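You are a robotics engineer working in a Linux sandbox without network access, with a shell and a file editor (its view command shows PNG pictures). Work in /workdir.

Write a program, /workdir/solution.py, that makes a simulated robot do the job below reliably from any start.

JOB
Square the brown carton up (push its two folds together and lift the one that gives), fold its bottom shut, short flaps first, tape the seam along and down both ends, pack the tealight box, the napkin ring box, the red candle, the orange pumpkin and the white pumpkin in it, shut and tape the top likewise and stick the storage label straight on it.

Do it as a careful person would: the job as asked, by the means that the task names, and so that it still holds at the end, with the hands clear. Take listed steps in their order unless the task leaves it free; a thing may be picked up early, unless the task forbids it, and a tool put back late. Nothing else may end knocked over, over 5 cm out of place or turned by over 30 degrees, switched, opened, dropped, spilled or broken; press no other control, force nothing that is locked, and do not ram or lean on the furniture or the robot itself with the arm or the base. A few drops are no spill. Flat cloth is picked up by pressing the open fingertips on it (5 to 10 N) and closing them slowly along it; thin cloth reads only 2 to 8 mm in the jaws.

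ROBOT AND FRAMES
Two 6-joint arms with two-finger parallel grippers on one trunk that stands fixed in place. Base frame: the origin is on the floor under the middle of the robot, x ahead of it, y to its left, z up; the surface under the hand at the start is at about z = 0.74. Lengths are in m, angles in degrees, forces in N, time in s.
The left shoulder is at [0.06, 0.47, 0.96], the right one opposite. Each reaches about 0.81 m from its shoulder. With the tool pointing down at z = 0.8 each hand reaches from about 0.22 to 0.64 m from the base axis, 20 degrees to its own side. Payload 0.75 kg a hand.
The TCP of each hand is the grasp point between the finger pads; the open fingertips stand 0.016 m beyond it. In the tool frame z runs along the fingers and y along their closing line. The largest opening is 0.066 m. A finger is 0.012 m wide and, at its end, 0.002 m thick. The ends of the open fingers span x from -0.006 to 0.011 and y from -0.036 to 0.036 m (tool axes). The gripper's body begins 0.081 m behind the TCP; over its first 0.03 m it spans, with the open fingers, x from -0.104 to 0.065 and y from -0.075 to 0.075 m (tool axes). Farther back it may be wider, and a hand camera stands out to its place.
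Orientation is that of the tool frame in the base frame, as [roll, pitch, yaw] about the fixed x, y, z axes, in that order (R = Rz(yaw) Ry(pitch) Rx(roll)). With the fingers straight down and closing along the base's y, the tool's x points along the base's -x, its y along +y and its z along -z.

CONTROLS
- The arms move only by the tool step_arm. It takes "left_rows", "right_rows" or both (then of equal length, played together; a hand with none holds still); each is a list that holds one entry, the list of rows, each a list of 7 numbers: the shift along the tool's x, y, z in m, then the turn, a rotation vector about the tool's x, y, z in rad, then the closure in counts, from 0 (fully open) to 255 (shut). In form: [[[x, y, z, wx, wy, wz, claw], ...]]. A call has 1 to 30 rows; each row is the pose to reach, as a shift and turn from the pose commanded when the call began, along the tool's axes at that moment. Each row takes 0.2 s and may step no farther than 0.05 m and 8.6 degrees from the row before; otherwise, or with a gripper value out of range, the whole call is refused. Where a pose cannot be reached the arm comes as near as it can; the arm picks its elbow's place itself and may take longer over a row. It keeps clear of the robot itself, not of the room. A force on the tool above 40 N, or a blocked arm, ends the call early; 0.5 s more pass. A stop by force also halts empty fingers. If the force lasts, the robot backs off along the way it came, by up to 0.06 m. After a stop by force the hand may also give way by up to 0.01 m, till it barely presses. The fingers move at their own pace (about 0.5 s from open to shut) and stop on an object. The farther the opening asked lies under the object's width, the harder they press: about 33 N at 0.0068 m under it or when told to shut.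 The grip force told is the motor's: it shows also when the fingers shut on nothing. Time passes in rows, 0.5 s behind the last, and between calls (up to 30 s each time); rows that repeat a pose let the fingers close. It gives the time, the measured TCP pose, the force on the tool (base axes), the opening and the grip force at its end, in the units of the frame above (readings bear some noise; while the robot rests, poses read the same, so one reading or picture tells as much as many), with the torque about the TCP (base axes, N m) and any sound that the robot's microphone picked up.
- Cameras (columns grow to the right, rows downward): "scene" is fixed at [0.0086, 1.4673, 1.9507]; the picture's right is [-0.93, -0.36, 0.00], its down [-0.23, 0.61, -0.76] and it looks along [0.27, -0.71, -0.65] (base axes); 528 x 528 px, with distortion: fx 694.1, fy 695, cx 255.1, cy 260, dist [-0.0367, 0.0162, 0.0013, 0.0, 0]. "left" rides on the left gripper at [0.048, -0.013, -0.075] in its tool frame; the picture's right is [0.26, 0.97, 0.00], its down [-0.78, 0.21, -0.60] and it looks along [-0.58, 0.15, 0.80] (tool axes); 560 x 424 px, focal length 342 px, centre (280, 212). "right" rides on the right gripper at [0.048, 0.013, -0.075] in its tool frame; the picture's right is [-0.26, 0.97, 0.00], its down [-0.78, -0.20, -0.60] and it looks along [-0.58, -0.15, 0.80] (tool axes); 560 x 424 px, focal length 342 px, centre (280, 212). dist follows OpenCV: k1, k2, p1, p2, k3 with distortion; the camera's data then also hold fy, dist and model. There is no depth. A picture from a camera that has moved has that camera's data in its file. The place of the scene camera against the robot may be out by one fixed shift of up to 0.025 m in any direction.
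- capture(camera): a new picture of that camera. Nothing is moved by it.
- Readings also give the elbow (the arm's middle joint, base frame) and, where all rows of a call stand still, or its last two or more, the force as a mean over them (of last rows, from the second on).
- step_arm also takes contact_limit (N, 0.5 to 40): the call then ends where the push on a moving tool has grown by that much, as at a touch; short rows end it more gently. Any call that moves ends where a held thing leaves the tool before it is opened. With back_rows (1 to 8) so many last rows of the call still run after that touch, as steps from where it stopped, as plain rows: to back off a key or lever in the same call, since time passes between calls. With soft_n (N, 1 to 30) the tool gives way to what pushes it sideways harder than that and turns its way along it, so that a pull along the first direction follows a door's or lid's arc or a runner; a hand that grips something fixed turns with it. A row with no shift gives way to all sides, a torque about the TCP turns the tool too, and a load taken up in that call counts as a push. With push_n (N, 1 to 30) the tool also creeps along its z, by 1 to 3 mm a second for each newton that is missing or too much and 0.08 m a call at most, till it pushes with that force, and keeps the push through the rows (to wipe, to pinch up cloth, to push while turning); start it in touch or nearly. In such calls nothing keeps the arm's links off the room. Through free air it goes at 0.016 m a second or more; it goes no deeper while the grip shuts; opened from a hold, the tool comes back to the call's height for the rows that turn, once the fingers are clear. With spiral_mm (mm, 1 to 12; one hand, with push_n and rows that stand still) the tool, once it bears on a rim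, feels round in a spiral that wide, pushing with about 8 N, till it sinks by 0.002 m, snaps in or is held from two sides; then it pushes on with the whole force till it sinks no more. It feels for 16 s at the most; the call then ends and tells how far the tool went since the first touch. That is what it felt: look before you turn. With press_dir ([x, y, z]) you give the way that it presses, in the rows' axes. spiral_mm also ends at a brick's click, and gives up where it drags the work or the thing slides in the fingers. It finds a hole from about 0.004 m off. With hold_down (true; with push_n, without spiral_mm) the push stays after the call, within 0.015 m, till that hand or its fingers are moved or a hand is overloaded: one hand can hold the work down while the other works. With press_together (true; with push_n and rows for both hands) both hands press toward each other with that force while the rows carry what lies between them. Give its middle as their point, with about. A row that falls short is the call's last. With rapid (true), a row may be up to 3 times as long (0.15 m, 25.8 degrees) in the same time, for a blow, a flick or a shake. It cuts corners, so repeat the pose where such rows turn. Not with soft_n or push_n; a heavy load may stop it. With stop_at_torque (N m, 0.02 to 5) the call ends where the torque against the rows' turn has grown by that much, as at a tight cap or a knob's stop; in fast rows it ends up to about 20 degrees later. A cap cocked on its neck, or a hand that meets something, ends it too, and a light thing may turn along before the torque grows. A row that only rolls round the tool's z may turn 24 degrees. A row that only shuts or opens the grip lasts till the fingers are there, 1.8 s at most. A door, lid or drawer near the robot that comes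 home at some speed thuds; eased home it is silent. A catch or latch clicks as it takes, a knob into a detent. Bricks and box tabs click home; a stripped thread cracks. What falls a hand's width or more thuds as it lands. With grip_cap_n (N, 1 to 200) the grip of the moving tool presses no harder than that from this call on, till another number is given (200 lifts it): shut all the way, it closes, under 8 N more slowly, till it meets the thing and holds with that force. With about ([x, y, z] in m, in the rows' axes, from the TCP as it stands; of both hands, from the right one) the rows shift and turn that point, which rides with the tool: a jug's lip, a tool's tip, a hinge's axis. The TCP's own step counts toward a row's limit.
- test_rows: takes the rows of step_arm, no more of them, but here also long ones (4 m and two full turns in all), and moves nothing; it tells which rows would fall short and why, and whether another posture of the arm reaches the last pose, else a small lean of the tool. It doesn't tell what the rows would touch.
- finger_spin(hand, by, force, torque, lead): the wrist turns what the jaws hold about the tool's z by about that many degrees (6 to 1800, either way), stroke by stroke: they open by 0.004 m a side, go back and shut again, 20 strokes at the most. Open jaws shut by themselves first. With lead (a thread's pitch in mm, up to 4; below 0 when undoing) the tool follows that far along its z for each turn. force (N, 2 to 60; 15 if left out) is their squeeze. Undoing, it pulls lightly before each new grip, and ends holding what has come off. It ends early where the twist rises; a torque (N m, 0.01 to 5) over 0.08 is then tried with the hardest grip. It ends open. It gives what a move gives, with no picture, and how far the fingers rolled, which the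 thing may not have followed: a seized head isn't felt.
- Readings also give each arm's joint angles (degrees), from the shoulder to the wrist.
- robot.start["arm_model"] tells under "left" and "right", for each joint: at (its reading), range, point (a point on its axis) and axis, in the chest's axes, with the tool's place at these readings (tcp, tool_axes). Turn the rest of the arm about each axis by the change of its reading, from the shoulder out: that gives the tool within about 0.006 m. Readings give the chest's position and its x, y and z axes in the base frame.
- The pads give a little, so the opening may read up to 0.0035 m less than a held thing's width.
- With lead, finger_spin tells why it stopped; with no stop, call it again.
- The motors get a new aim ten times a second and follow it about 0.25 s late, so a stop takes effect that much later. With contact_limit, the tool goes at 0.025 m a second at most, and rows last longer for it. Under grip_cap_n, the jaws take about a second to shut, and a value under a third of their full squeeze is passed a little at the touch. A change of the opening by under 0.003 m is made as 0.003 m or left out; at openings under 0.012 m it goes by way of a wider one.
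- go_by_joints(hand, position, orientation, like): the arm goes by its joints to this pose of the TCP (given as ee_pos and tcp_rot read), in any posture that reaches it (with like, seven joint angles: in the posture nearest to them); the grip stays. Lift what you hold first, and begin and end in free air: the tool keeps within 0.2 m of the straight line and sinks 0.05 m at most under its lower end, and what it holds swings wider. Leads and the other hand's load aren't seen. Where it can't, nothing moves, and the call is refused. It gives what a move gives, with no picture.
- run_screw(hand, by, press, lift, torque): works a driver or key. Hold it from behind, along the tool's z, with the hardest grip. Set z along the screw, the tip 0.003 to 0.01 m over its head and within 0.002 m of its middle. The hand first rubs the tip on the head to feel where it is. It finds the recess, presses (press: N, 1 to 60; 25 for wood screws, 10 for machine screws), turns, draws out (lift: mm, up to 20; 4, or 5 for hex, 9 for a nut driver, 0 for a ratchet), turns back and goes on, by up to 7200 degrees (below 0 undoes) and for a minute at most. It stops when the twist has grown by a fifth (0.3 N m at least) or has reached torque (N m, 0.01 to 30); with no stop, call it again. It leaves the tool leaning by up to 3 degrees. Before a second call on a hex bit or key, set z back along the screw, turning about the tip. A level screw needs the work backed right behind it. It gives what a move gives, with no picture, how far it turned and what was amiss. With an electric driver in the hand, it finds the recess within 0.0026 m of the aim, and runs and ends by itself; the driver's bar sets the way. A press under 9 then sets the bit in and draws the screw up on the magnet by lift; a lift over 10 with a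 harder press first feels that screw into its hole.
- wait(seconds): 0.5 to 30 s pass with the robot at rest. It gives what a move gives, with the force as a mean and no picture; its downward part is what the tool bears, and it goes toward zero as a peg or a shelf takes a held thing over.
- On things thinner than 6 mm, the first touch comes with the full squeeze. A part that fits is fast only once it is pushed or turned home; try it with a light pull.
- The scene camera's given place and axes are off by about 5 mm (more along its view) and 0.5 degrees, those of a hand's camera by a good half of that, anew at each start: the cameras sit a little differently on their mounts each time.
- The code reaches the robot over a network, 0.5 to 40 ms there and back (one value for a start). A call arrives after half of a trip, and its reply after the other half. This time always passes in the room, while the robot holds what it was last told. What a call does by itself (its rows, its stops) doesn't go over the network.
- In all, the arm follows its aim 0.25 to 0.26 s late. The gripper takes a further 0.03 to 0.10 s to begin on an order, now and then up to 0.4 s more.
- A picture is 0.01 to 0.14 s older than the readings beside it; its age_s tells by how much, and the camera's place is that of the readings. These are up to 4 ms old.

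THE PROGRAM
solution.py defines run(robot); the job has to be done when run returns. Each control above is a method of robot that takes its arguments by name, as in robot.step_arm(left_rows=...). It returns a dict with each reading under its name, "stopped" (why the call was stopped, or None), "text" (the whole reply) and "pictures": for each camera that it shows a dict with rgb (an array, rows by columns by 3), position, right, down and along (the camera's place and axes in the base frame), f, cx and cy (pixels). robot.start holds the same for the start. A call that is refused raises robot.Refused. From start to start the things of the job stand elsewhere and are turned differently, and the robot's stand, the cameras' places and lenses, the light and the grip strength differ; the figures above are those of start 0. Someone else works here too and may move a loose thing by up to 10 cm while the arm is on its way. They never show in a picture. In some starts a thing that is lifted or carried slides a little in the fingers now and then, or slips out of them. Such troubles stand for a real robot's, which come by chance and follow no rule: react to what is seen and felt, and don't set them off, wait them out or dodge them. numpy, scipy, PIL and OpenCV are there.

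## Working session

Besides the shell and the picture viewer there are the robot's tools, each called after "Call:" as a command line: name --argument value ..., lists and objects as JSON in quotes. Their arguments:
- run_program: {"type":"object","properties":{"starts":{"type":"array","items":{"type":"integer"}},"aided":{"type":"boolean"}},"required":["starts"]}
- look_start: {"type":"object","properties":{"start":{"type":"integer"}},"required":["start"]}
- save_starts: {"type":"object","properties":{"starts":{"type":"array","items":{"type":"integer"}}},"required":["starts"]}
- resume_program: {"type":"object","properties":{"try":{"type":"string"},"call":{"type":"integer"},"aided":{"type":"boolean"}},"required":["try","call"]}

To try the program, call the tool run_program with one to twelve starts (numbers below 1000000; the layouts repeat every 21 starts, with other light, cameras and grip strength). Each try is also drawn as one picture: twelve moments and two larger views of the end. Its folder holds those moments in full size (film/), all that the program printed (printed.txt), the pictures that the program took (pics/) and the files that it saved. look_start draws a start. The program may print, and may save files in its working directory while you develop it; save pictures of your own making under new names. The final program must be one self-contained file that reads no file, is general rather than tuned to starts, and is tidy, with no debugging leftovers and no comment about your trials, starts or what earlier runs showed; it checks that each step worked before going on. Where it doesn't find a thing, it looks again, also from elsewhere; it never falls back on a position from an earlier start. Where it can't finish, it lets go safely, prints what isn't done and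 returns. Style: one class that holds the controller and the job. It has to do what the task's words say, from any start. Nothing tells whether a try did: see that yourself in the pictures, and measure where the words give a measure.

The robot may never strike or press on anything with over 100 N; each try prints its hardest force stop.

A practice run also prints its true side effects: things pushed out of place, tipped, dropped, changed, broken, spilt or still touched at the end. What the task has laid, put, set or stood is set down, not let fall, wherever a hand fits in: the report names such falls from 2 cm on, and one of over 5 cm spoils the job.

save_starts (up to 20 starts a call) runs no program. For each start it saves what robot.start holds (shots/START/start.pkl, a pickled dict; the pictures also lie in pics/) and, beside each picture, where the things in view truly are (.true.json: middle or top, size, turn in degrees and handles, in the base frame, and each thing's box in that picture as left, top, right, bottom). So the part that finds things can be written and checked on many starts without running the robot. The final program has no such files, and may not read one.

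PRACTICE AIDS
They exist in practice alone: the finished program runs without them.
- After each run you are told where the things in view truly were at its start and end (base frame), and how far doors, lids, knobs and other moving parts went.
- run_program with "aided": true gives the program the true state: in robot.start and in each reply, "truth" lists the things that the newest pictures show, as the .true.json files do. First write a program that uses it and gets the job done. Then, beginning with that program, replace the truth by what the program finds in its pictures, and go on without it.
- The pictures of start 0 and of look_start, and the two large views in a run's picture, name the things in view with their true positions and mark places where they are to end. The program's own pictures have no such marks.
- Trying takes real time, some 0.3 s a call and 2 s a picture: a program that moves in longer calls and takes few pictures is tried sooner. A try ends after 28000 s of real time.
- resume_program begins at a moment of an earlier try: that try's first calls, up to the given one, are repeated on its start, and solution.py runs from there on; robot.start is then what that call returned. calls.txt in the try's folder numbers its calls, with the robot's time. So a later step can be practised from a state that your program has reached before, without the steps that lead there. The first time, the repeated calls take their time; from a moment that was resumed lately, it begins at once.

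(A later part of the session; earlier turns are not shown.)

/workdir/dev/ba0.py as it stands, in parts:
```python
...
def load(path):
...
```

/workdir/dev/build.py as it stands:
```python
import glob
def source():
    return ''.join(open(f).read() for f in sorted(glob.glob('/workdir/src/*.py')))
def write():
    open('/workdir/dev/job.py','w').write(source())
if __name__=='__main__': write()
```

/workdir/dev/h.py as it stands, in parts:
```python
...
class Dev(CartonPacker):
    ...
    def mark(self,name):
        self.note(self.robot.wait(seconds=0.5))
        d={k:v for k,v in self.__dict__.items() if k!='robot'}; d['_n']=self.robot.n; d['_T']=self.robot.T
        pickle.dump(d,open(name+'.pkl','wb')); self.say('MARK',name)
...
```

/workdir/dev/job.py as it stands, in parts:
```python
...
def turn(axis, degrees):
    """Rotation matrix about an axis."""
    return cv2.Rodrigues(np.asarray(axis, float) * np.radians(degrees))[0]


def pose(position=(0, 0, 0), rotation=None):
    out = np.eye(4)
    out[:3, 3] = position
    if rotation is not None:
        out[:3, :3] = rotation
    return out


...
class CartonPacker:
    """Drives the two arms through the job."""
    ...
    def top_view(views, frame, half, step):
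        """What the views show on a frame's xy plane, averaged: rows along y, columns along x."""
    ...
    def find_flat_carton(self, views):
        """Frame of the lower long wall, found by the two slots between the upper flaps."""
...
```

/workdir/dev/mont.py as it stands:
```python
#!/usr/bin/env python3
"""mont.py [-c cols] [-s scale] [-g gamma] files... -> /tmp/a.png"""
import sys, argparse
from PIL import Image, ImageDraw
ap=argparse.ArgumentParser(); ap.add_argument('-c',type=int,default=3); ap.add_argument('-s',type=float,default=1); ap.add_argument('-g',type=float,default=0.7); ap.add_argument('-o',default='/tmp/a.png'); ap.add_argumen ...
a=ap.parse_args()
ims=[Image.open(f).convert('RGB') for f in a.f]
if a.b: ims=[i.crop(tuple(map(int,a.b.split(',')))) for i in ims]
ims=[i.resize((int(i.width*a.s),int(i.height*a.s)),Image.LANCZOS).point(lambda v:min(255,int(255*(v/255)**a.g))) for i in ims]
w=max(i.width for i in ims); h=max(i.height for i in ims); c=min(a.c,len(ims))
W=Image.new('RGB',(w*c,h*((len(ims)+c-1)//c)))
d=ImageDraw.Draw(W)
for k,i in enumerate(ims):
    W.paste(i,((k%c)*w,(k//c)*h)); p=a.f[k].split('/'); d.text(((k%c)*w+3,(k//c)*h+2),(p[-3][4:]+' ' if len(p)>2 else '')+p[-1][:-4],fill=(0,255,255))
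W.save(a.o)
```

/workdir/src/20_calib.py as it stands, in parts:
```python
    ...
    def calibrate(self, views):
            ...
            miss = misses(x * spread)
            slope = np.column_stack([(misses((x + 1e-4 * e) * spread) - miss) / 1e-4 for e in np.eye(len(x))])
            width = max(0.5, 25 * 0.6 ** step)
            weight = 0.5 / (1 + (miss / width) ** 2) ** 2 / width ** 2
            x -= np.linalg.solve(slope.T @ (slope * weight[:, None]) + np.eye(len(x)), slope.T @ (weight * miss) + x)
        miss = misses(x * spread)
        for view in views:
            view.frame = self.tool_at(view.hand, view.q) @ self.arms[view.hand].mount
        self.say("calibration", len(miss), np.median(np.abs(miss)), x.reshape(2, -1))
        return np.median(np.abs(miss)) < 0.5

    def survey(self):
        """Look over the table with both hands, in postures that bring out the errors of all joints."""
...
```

```bash
cd /workdir; python3 dev/mont.py -c 2 -s 1 runs/037_start5/v/*left.jpg runs/037_start5/v/*right.jpg; python3 - <<'E'
import json,glob
for n in (5,):
    d=json.load(open(f'/workdir/shots/{n}/pics/000_scene.true.json')) if glob.glob(f'/workdir/shots/{n}/pics/000_scene.true.json') else None
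    print(glob.glob(f'/workdir/shots/{n}/pics/*'))
    for t in (d if isinstance(d,list) else d.get('things',d)): print(t)
E
```

```text
['/workdir/shots/5/pics/000_scene.png', '/workdir/shots/5/pics/000_left.json', '/workdir/shots/5/pics/000_left.png', '/workdir/shots/5/pics/000_scene.json', '/workdir/shots/5/pics/000_scene.true.json', '/workdir/shots/5/pics/000_right.true.json', '/workdir/shots/5/pics/000_right.png', '/workdir/shots/5/pics/000_left.true.json', '/workdir/shots/5/pics/000_right.json']
{'name': 'brown carton', 'centre': [0.45, -0.015, 0.742], 'size': [0.24, 0.111, 0.004], 'yaw': -90.0, 'tilt': 0, 'foot_top_z': [0.74, 0.743]}
{'name': 'tealight box', 'centre': [0.5, 0.196, 0.758], 'size': [0.082, 0.042, 0.036], 'yaw': 86.0, 'tilt': 0, 'foot_top_z': [0.74, 0.776], 'box': [207, 225, 229, 256]}
{'name': 'brown carton inside', 'top': [0.4, -0.015, 0.828], 'size': [0.228, 0.158], 'yaw': -90.0}
{'name': 'napkin ring box', 'centre': [0.525, 0.389, 0.76], 'size': [0.09, 0.045, 0.04], 'yaw': -142.0, 'tilt': 0, 'foot_top_z': [0.74, 0.78], 'box': [194, 187, 226, 216]}
{'name': 'red candle', 'centre': [0.638, 0.074, 0.761], 'size': [0.048, 0.048, 0.042], 'yaw': 150.0, 'tilt': 0, 'foot_top_z': [0.74, 0.782], 'box': [274, 245, 294, 269]}
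{'name': 'orange pumpkin', 'centre': [0.412, 0.186, 0.762], 'size': [0.054, 0.054, 0.045], 'yaw': -51.0, 'tilt': 0, 'foot_top_z': [0.74, 0.785], 'box': [174, 239, 196, 259]}
{'name': 'white pumpkin', 'centre': [0.377, 0.388, 0.762], 'size': [0.054, 0.054, 0.045], 'yaw': 151.0, 'tilt': 0, 'foot_top_z': [0.74, 0.785]}
{'name': 'storage label', 'centre': [0.675, -0.44, 0.815], 'size': [0.076, 0.114, 0.0], 'yaw': -90.0, 'tilt': 0, 'foot_top_z': [0.814, 0.816], 'box': [374, 386, 461, 444]}
{'name': 'brown carton back bottom flap', 'centre': [0.351, -0.185, 0.752], 'handles': [[0.316, -0.224, 0.752]], 'moves': 'turns', 'axis': [0.0, -1.0, 0.0], 'pivot': [0.394, -0.185, 0.752], 'now': 0.0, 'shut_open': [90.0, 0.0], 'box': [160, 320, 228, 424]}
{'name': 'brown carton front bottom flap', 'centre': [0.351, -0.015, 0.742], 'handles': [[0.316, 0.024, 0.742]], 'moves': 'turns', 'axis': [0.0, 1.0, 0.0], 'pivot': [0.394, -0.015, 0.742], 'now': 0.0, 'shut_open': [90.0, 0.0], 'box': [150, 281, 199, 353]}
{'name': 'brown carton right bottom flap', 'centre': [0.355, -0.22, 0.745], 'handles': [[0.32, -0.193, 0.744]], 'moves': 'turns', 'axis': [0.0, 1.0, -0.03], 'pivot': [0.398, -0.22, 0.745], 'now': -0.0, 'shut_open': [90.0, 0.0], 'box': [183, 412, 228, 426]}
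{'name': 'brown carton left bottom flap', 'centre': [0.355, 0.02, 0.749], 'handles': [[0.32, -0.007, 0.75]], 'moves': 'turns', 'axis': [0.0, -1.0, 0.03], 'pivot': [0.398, 0.02, 0.749], 'now': 0.0, 'shut_open': [90.0, 0.0], 'box': [151, 273, 201, 328]}
{'name': 'brown carton back wall', 'centre': [0.45, -0.185, 0.752], 'moves': 'turns', 'axis': [-1.0, 0.0, 0.0], 'pivot': [0.45, -0.305, 0.75], 'now': 178.0, 'shut_open': [90.0, 0.0], 'box': [199, 308, 288, 413]}
{'name': 'brown carton left wall', 'centre': [0.45, 0.02, 0.749], 'moves': 'turns', 'axis': [-1.0, 0.0, 0.0], 'pivot': [0.45, -0.065, 0.75], 'now': 2.0, 'shut_open': [90.0, 0.0], 'box': [186, 264, 247, 318]}
{'name': 'brown carton right wall', 'centre': [0.45, -0.22, 0.745], 'moves': 'turns', 'axis': [-1.0, 0.0, 0.0], 'pivot': [0.45, -0.135, 0.743], 'now': 2.0, 'shut_open': [90.0, 0.0], 'box': [230, 398, 287, 414]}
{'name': 'brown carton back top flap', 'centre': [0.549, -0.185, 0.752], 'handles': [[0.584, -0.185, 0.752]], 'moves': 'turns', 'axis': [0.0, 1.0, 0.0], 'pivot': [0.506, -0.185, 0.752], 'now': 0.0, 'shut_open': [90.0, 0.0], 'box': [250, 301, 330, 395]}
```

View /tmp/a.png

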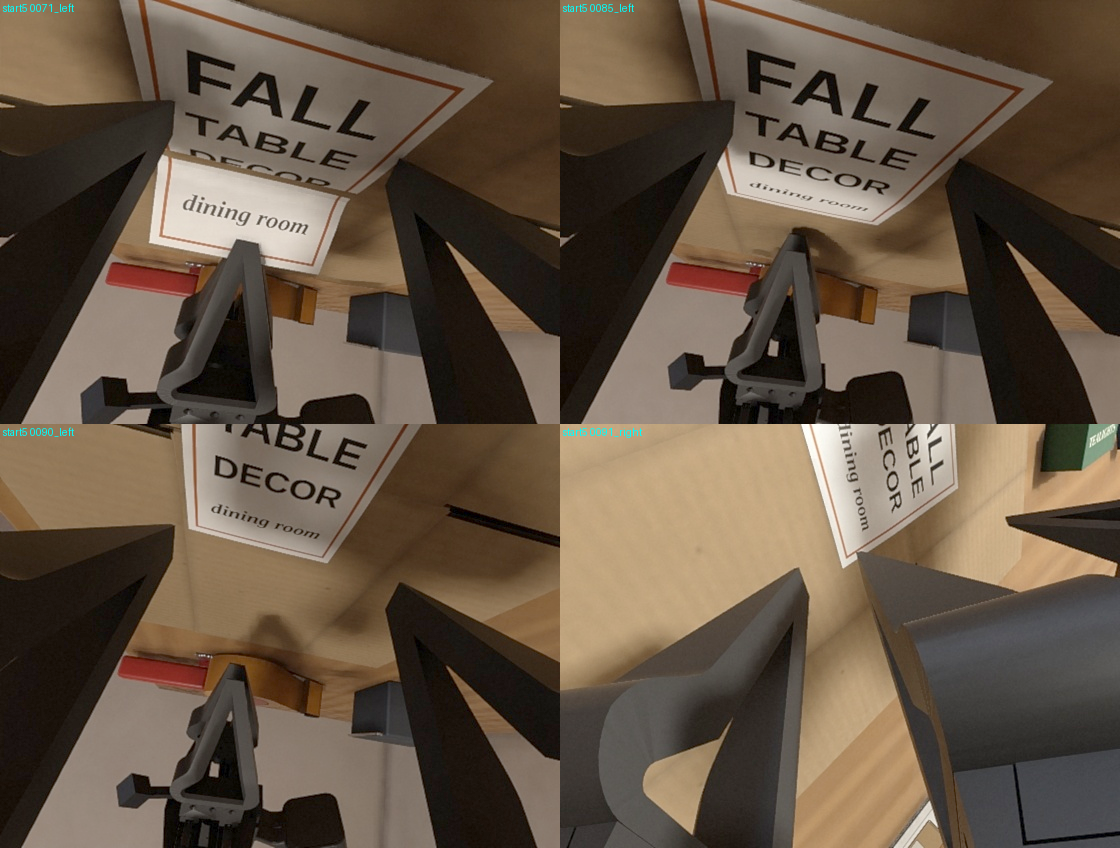

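```bash
cd /workdir; cat > dev/layouts.py <<'E'
import json,glob,numpy as np,cv2,os,pickle
def truth(n):
    T={}
    for f in glob.glob(f'/workdir/shots/{n}/pics/*.true.json'):
        d=json.load(open(f))
        for t in d: T[t['name']]=t
    f=f'/workdir/dev/truth/{n%21}.pkl'
    if os.path.exists(f): T.update(pickle.load(open(f,'rb')))
    return T
if __name__=='__main__':
    S=260; tiles=[]
    for n in range(20):
        T=truth(n); im=np.full((200,330,3),255,np.uint8)
        P=lambda p:(int(165-p[1]*S),int(200-(p[0]-0.13)*S))
        def rect(c,s,yaw,col):
            a=np.radians(yaw); u=np.array([np.cos(a),np.sin(a)]); v=np.array([-u[1],u[0]])
            cv2.polylines(im,[np.array([P(np.array(c[:2])+i*s[0]/2*u+j*s[1]/2*v) for i,j in((1,1),(1,-1),(-1,-1),(-1,1))])],True,col,1,cv2.LINE_AA)
        rect([.4,-.03],[.178,.248],30,(200,200,200))
        for s in (-1,1): cv2.circle(im,P([.06,.47*s]),int(.6*S),(220,220,255)); cv2.circle(im,P([.06,.47*s]),int(.75*S),(235,235,255))
        for k,t in T.items():
            if k=='brown carton':
                a=np.radians(t['yaw']); rect(np.array(t['centre'][:2])+.085*np.array([np.cos(a),np.sin(a)]),[.41,.282],t['yaw'],(0,90,160))
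            elif not k.startswith('brown'):
                rect(t['centre'],t['size'],t.get('yaw',0),(0,0,255) if 'gun' in k else (0,140,0) if 'label' in k else (200,0,0))
        cv2.putText(im,str(n),(2,14),0,.5,(0,0,0)); im[:,-1]=0; im[-1]=0; tiles.append(im)
        print(n,[k for k in ('tealight box','napkin ring box','red candle','orange pumpkin','white pumpkin','storage label','red tape gun','brown carton') if k not in T],[k for k in T if not k.startswith('brown') and k not in ('tealight box','napkin ring box','red candle','orange pumpkin','white pumpkin','storage label','red tape gun')])
    cv2.imwrite('/tmp/a.png',np.vstack([np.hstack(tiles[i:i+4]) for i in range(0,20,4)]))
E
python3 dev/layouts.py
```

```text
Traceback (most recent call last):
  File "/workdir/dev/layouts.py", line 13, in <module>
    T=truth(n); im=np.full((200,330,3),255,np.uint8)
  File "/workdir/dev/layouts.py", line 6, in truth
    for t in d: T[t['name']]=t
                  ~^^^^^^^^
TypeError: string indices must be integers, not 'str'
```

View /tmp/a.png

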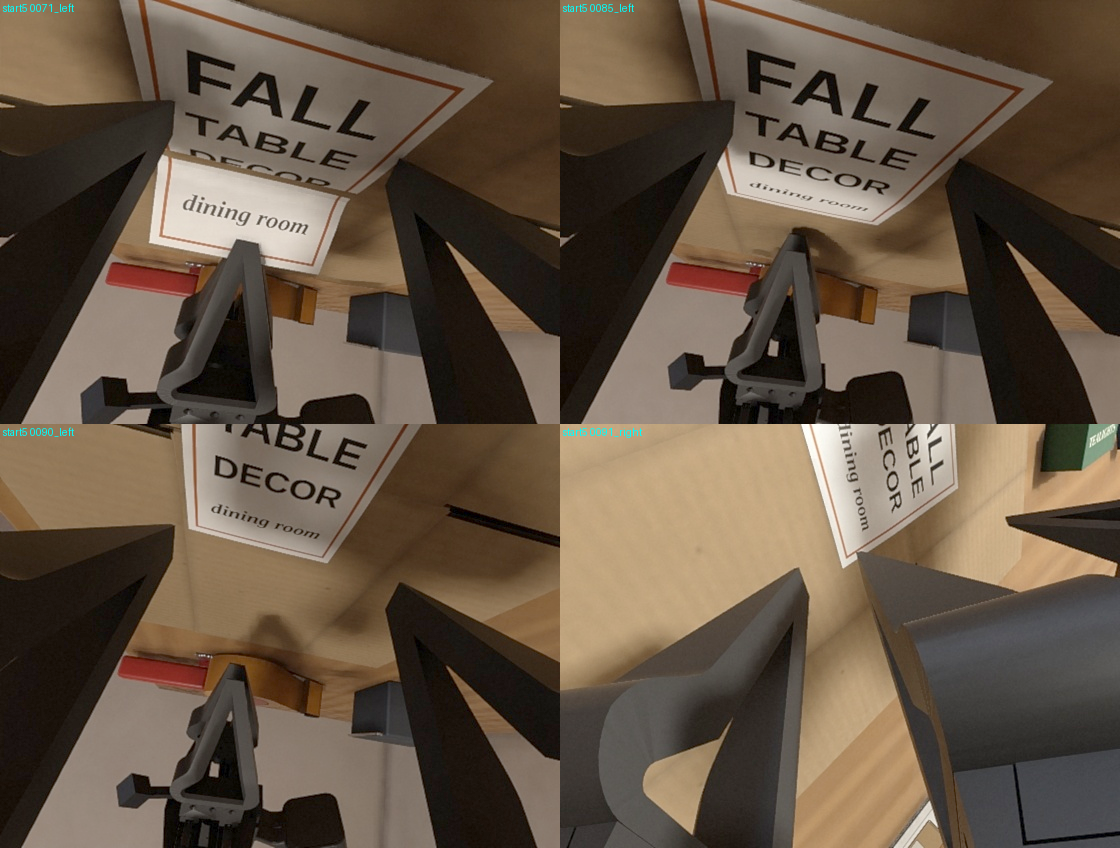

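```bash
cd /workdir; sed -i "s/for t in d: T/for t in d['things']: T/" dev/layouts.py; python3 dev/layouts.py; ls runs | head -22 | tr '\n' ' '; cat runs/005_start5/solution.py; du -sh runs; df -h /workdir | tail -1
```

```text
0 ['red tape gun'] []
1 ['red tape gun'] []
2 ['red tape gun'] []
3 ['red tape gun'] []
4 ['red tape gun'] []
5 ['red tape gun'] []
6 ['red tape gun'] []
7 ['red tape gun'] []
8 ['red tape gun'] []
9 ['red tape gun'] []
10 ['red tape gun'] []
11 ['red tape gun'] []
12 ['red tape gun'] []
13 ['red tape gun'] []
14 ['red tape gun'] []
15 ['red tape gun'] []
16 ['red tape gun', 'brown carton'] []
17 ['red tape gun'] []
18 ['red tape gun'] []
19 ['red tape gun'] []
002_start5 003_start5 004_start1 004_start15 004_start5 005_start5 006_start5 007_start5 008_start5 009_start5 010_start5 011_start5 012_start5 013_start5 014_start5 015_start5 016_start5 017_start5 018_start5 019_start5 020_start5 021_start5 import sys; sys.path.insert(0,'/workdir/dev')
from h import *
def run(robot):
    J=Dev(robot)
    t=time.process_time()
    J.views=J.survey(); J.flat=J.find_flat_carton(J.views); print(time.process_time()-t)
    J.mark('cal')
    def cam(h,eye,tgt,down):
        return pose(eye,aim(np.array(tgt)-eye,down)@turn(X,-12))@inverse(J.arms[h].mount)
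    def go(h,T): J.swing(**{h:J.posture(h,T,np.radians(SURVEY[0]))}); J.settle(h)
    go('right',pose([0.35,-0.35,1.0],aim(-Z,Y)))
    for eye in ([0.33,-0.48,1.02],[0.45,-0.45,1.0],[0.55,-0.45,0.95]):
        for dn in (X,Y,-Y):
            try: go('right',cam('right',np.array(eye),[eye[0]+0.02,eye[1],0.78],dn)); J.look('right','_gun'); J.st(); break
            except Unfinished as e: print(e)
    go('left',cam('left',np.array([0.35,0.22,0.98]),[0.35,-0.15,0.95],Z))
    for jaws in (Y,X,-X):
        go('right',pose([0.35,-0.15,0.87],aim(-Z,jaws))); J.look('left','_grip'); J.st()
    J.claw(right=SHUT); J.look('left','_grip'); J.look('right','_shut'); J.st()
    for c in (200,128,60): J.claw(right=c); J.look('right','_half'); J.st(c)
979M	runs
/dev/vda        252G  2.6G   79G   4% /
```

View /tmp/a.png

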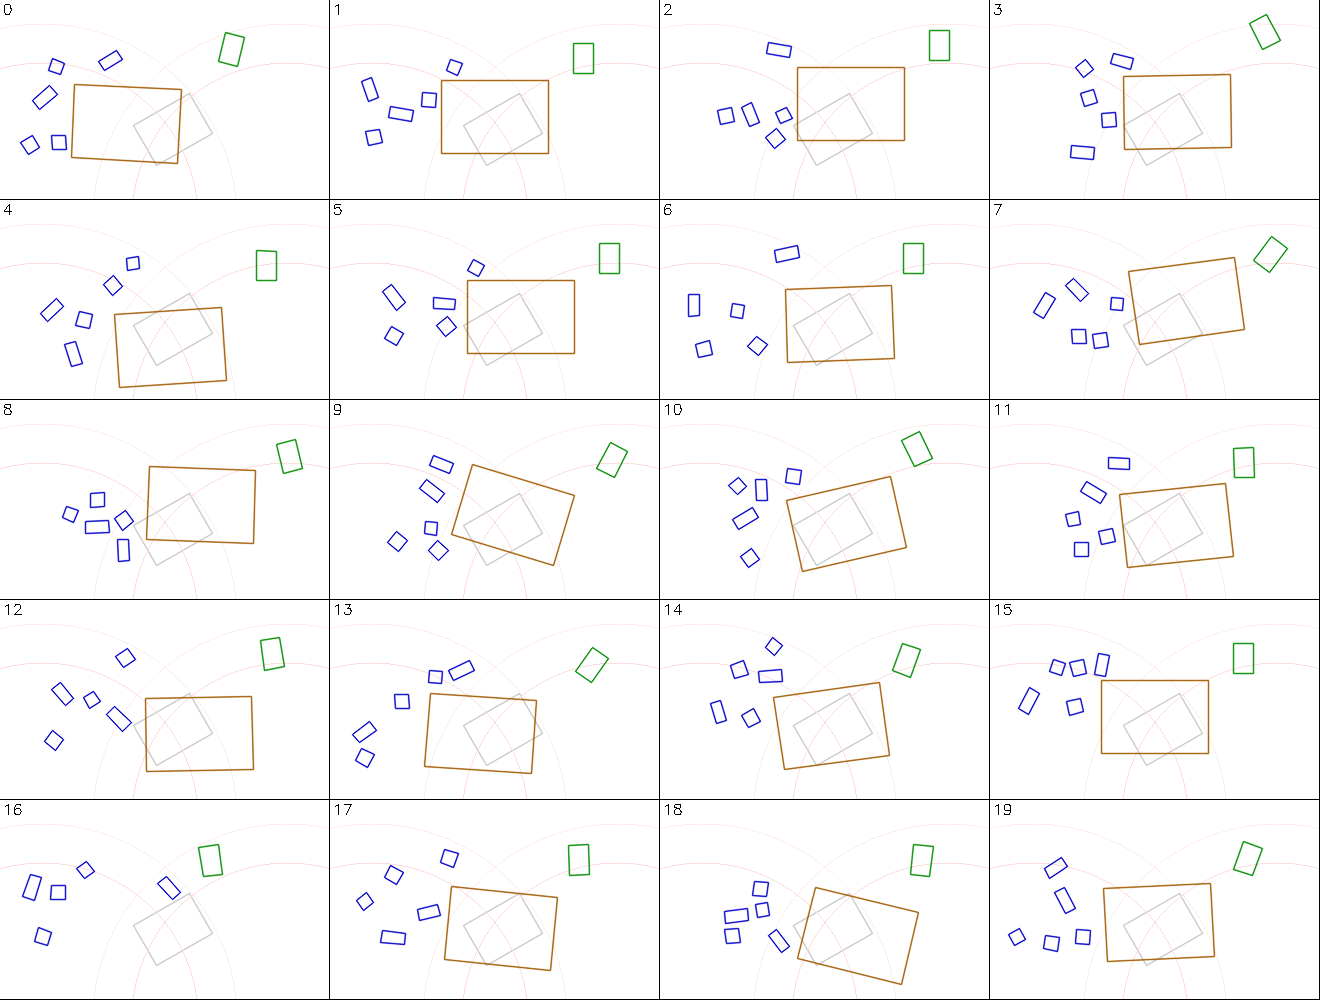

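```bash
cd /workdir; cat > /tmp/t.py <<'E'
import sys; sys.path.insert(0,'/workdir/dev')
from h import *
d=pickle.load(open('/workdir/runs/005_start5/cal.pkl','rb'))
V=d['views']
p,pts=CartonPacker.top_view(V,pose([0.55,0,0.76],turn(Z,-90)@turn(X,180)),(0.75,0.45),0.0015)
im=(255*(np.clip(np.exp(p)-6,0,255)/255)**.7).astype(np.uint8)[...,::-1]
t=[cv2.resize((255*(v.rgb/255)**.7).astype(np.uint8)[...,::-1],(166,126),interpolation=cv2.INTER_AREA) for v in V[0::2]+V[1::2]]
m=np.vstack([np.hstack(t[i:i+6]) for i in (0,6,12)])
cv2.imwrite('/tmp/a.png',np.vstack([im[:,:996],m]))
E
python3 /tmp/t.py
```

```text
(no output)
```

View /tmp/a.png

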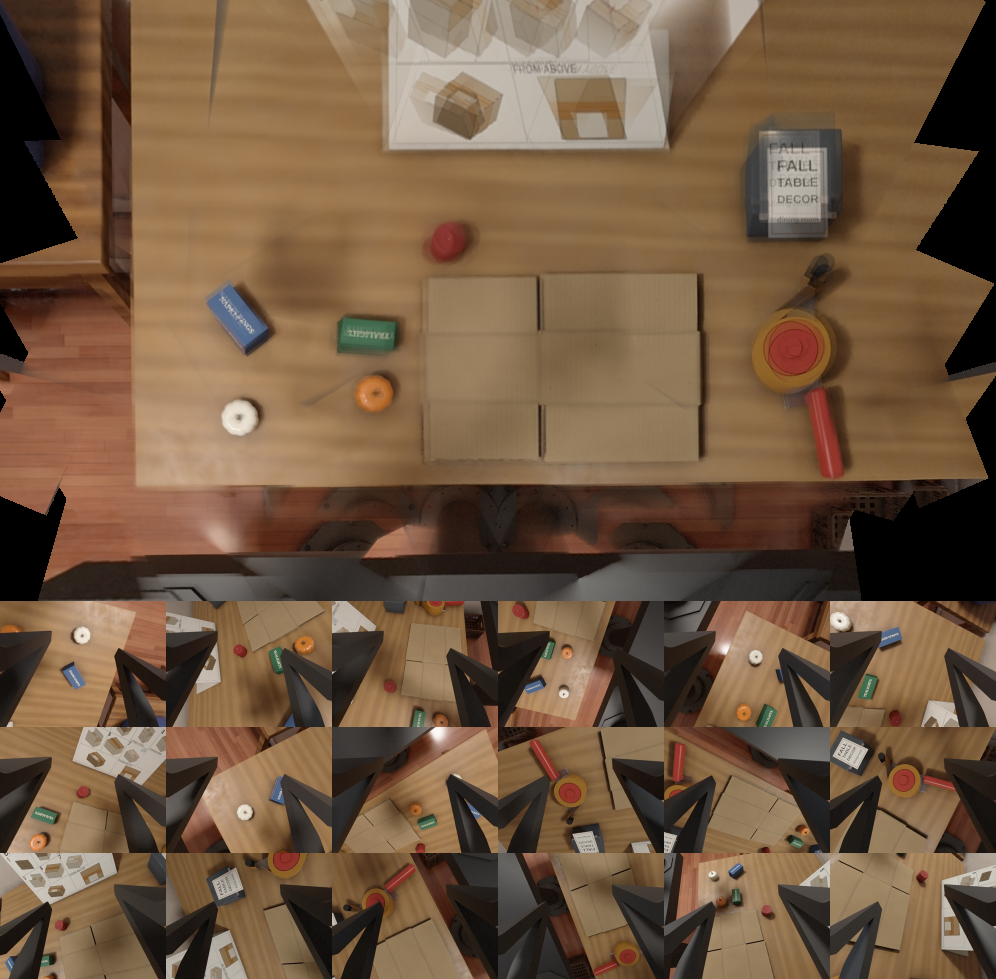

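```bash
cd /workdir; cat > solution.py <<'E'
import sys; sys.path.insert(0,'/workdir/dev')
from h import *
def run(robot):
    J=Dev(robot)
    J.views=J.survey(); J.flat=J.find_flat_carton(J.views)
    J.mark('cal')
E
sed -i 's/self.say("calibration", len(miss), np.median(np.abs(miss)), x.reshape(2, -1))/self.say("calibration", len(miss), np.median(np.abs(miss)))/' src/20_calib.py; python3 dev/build.py
```

```text
(no output)
```

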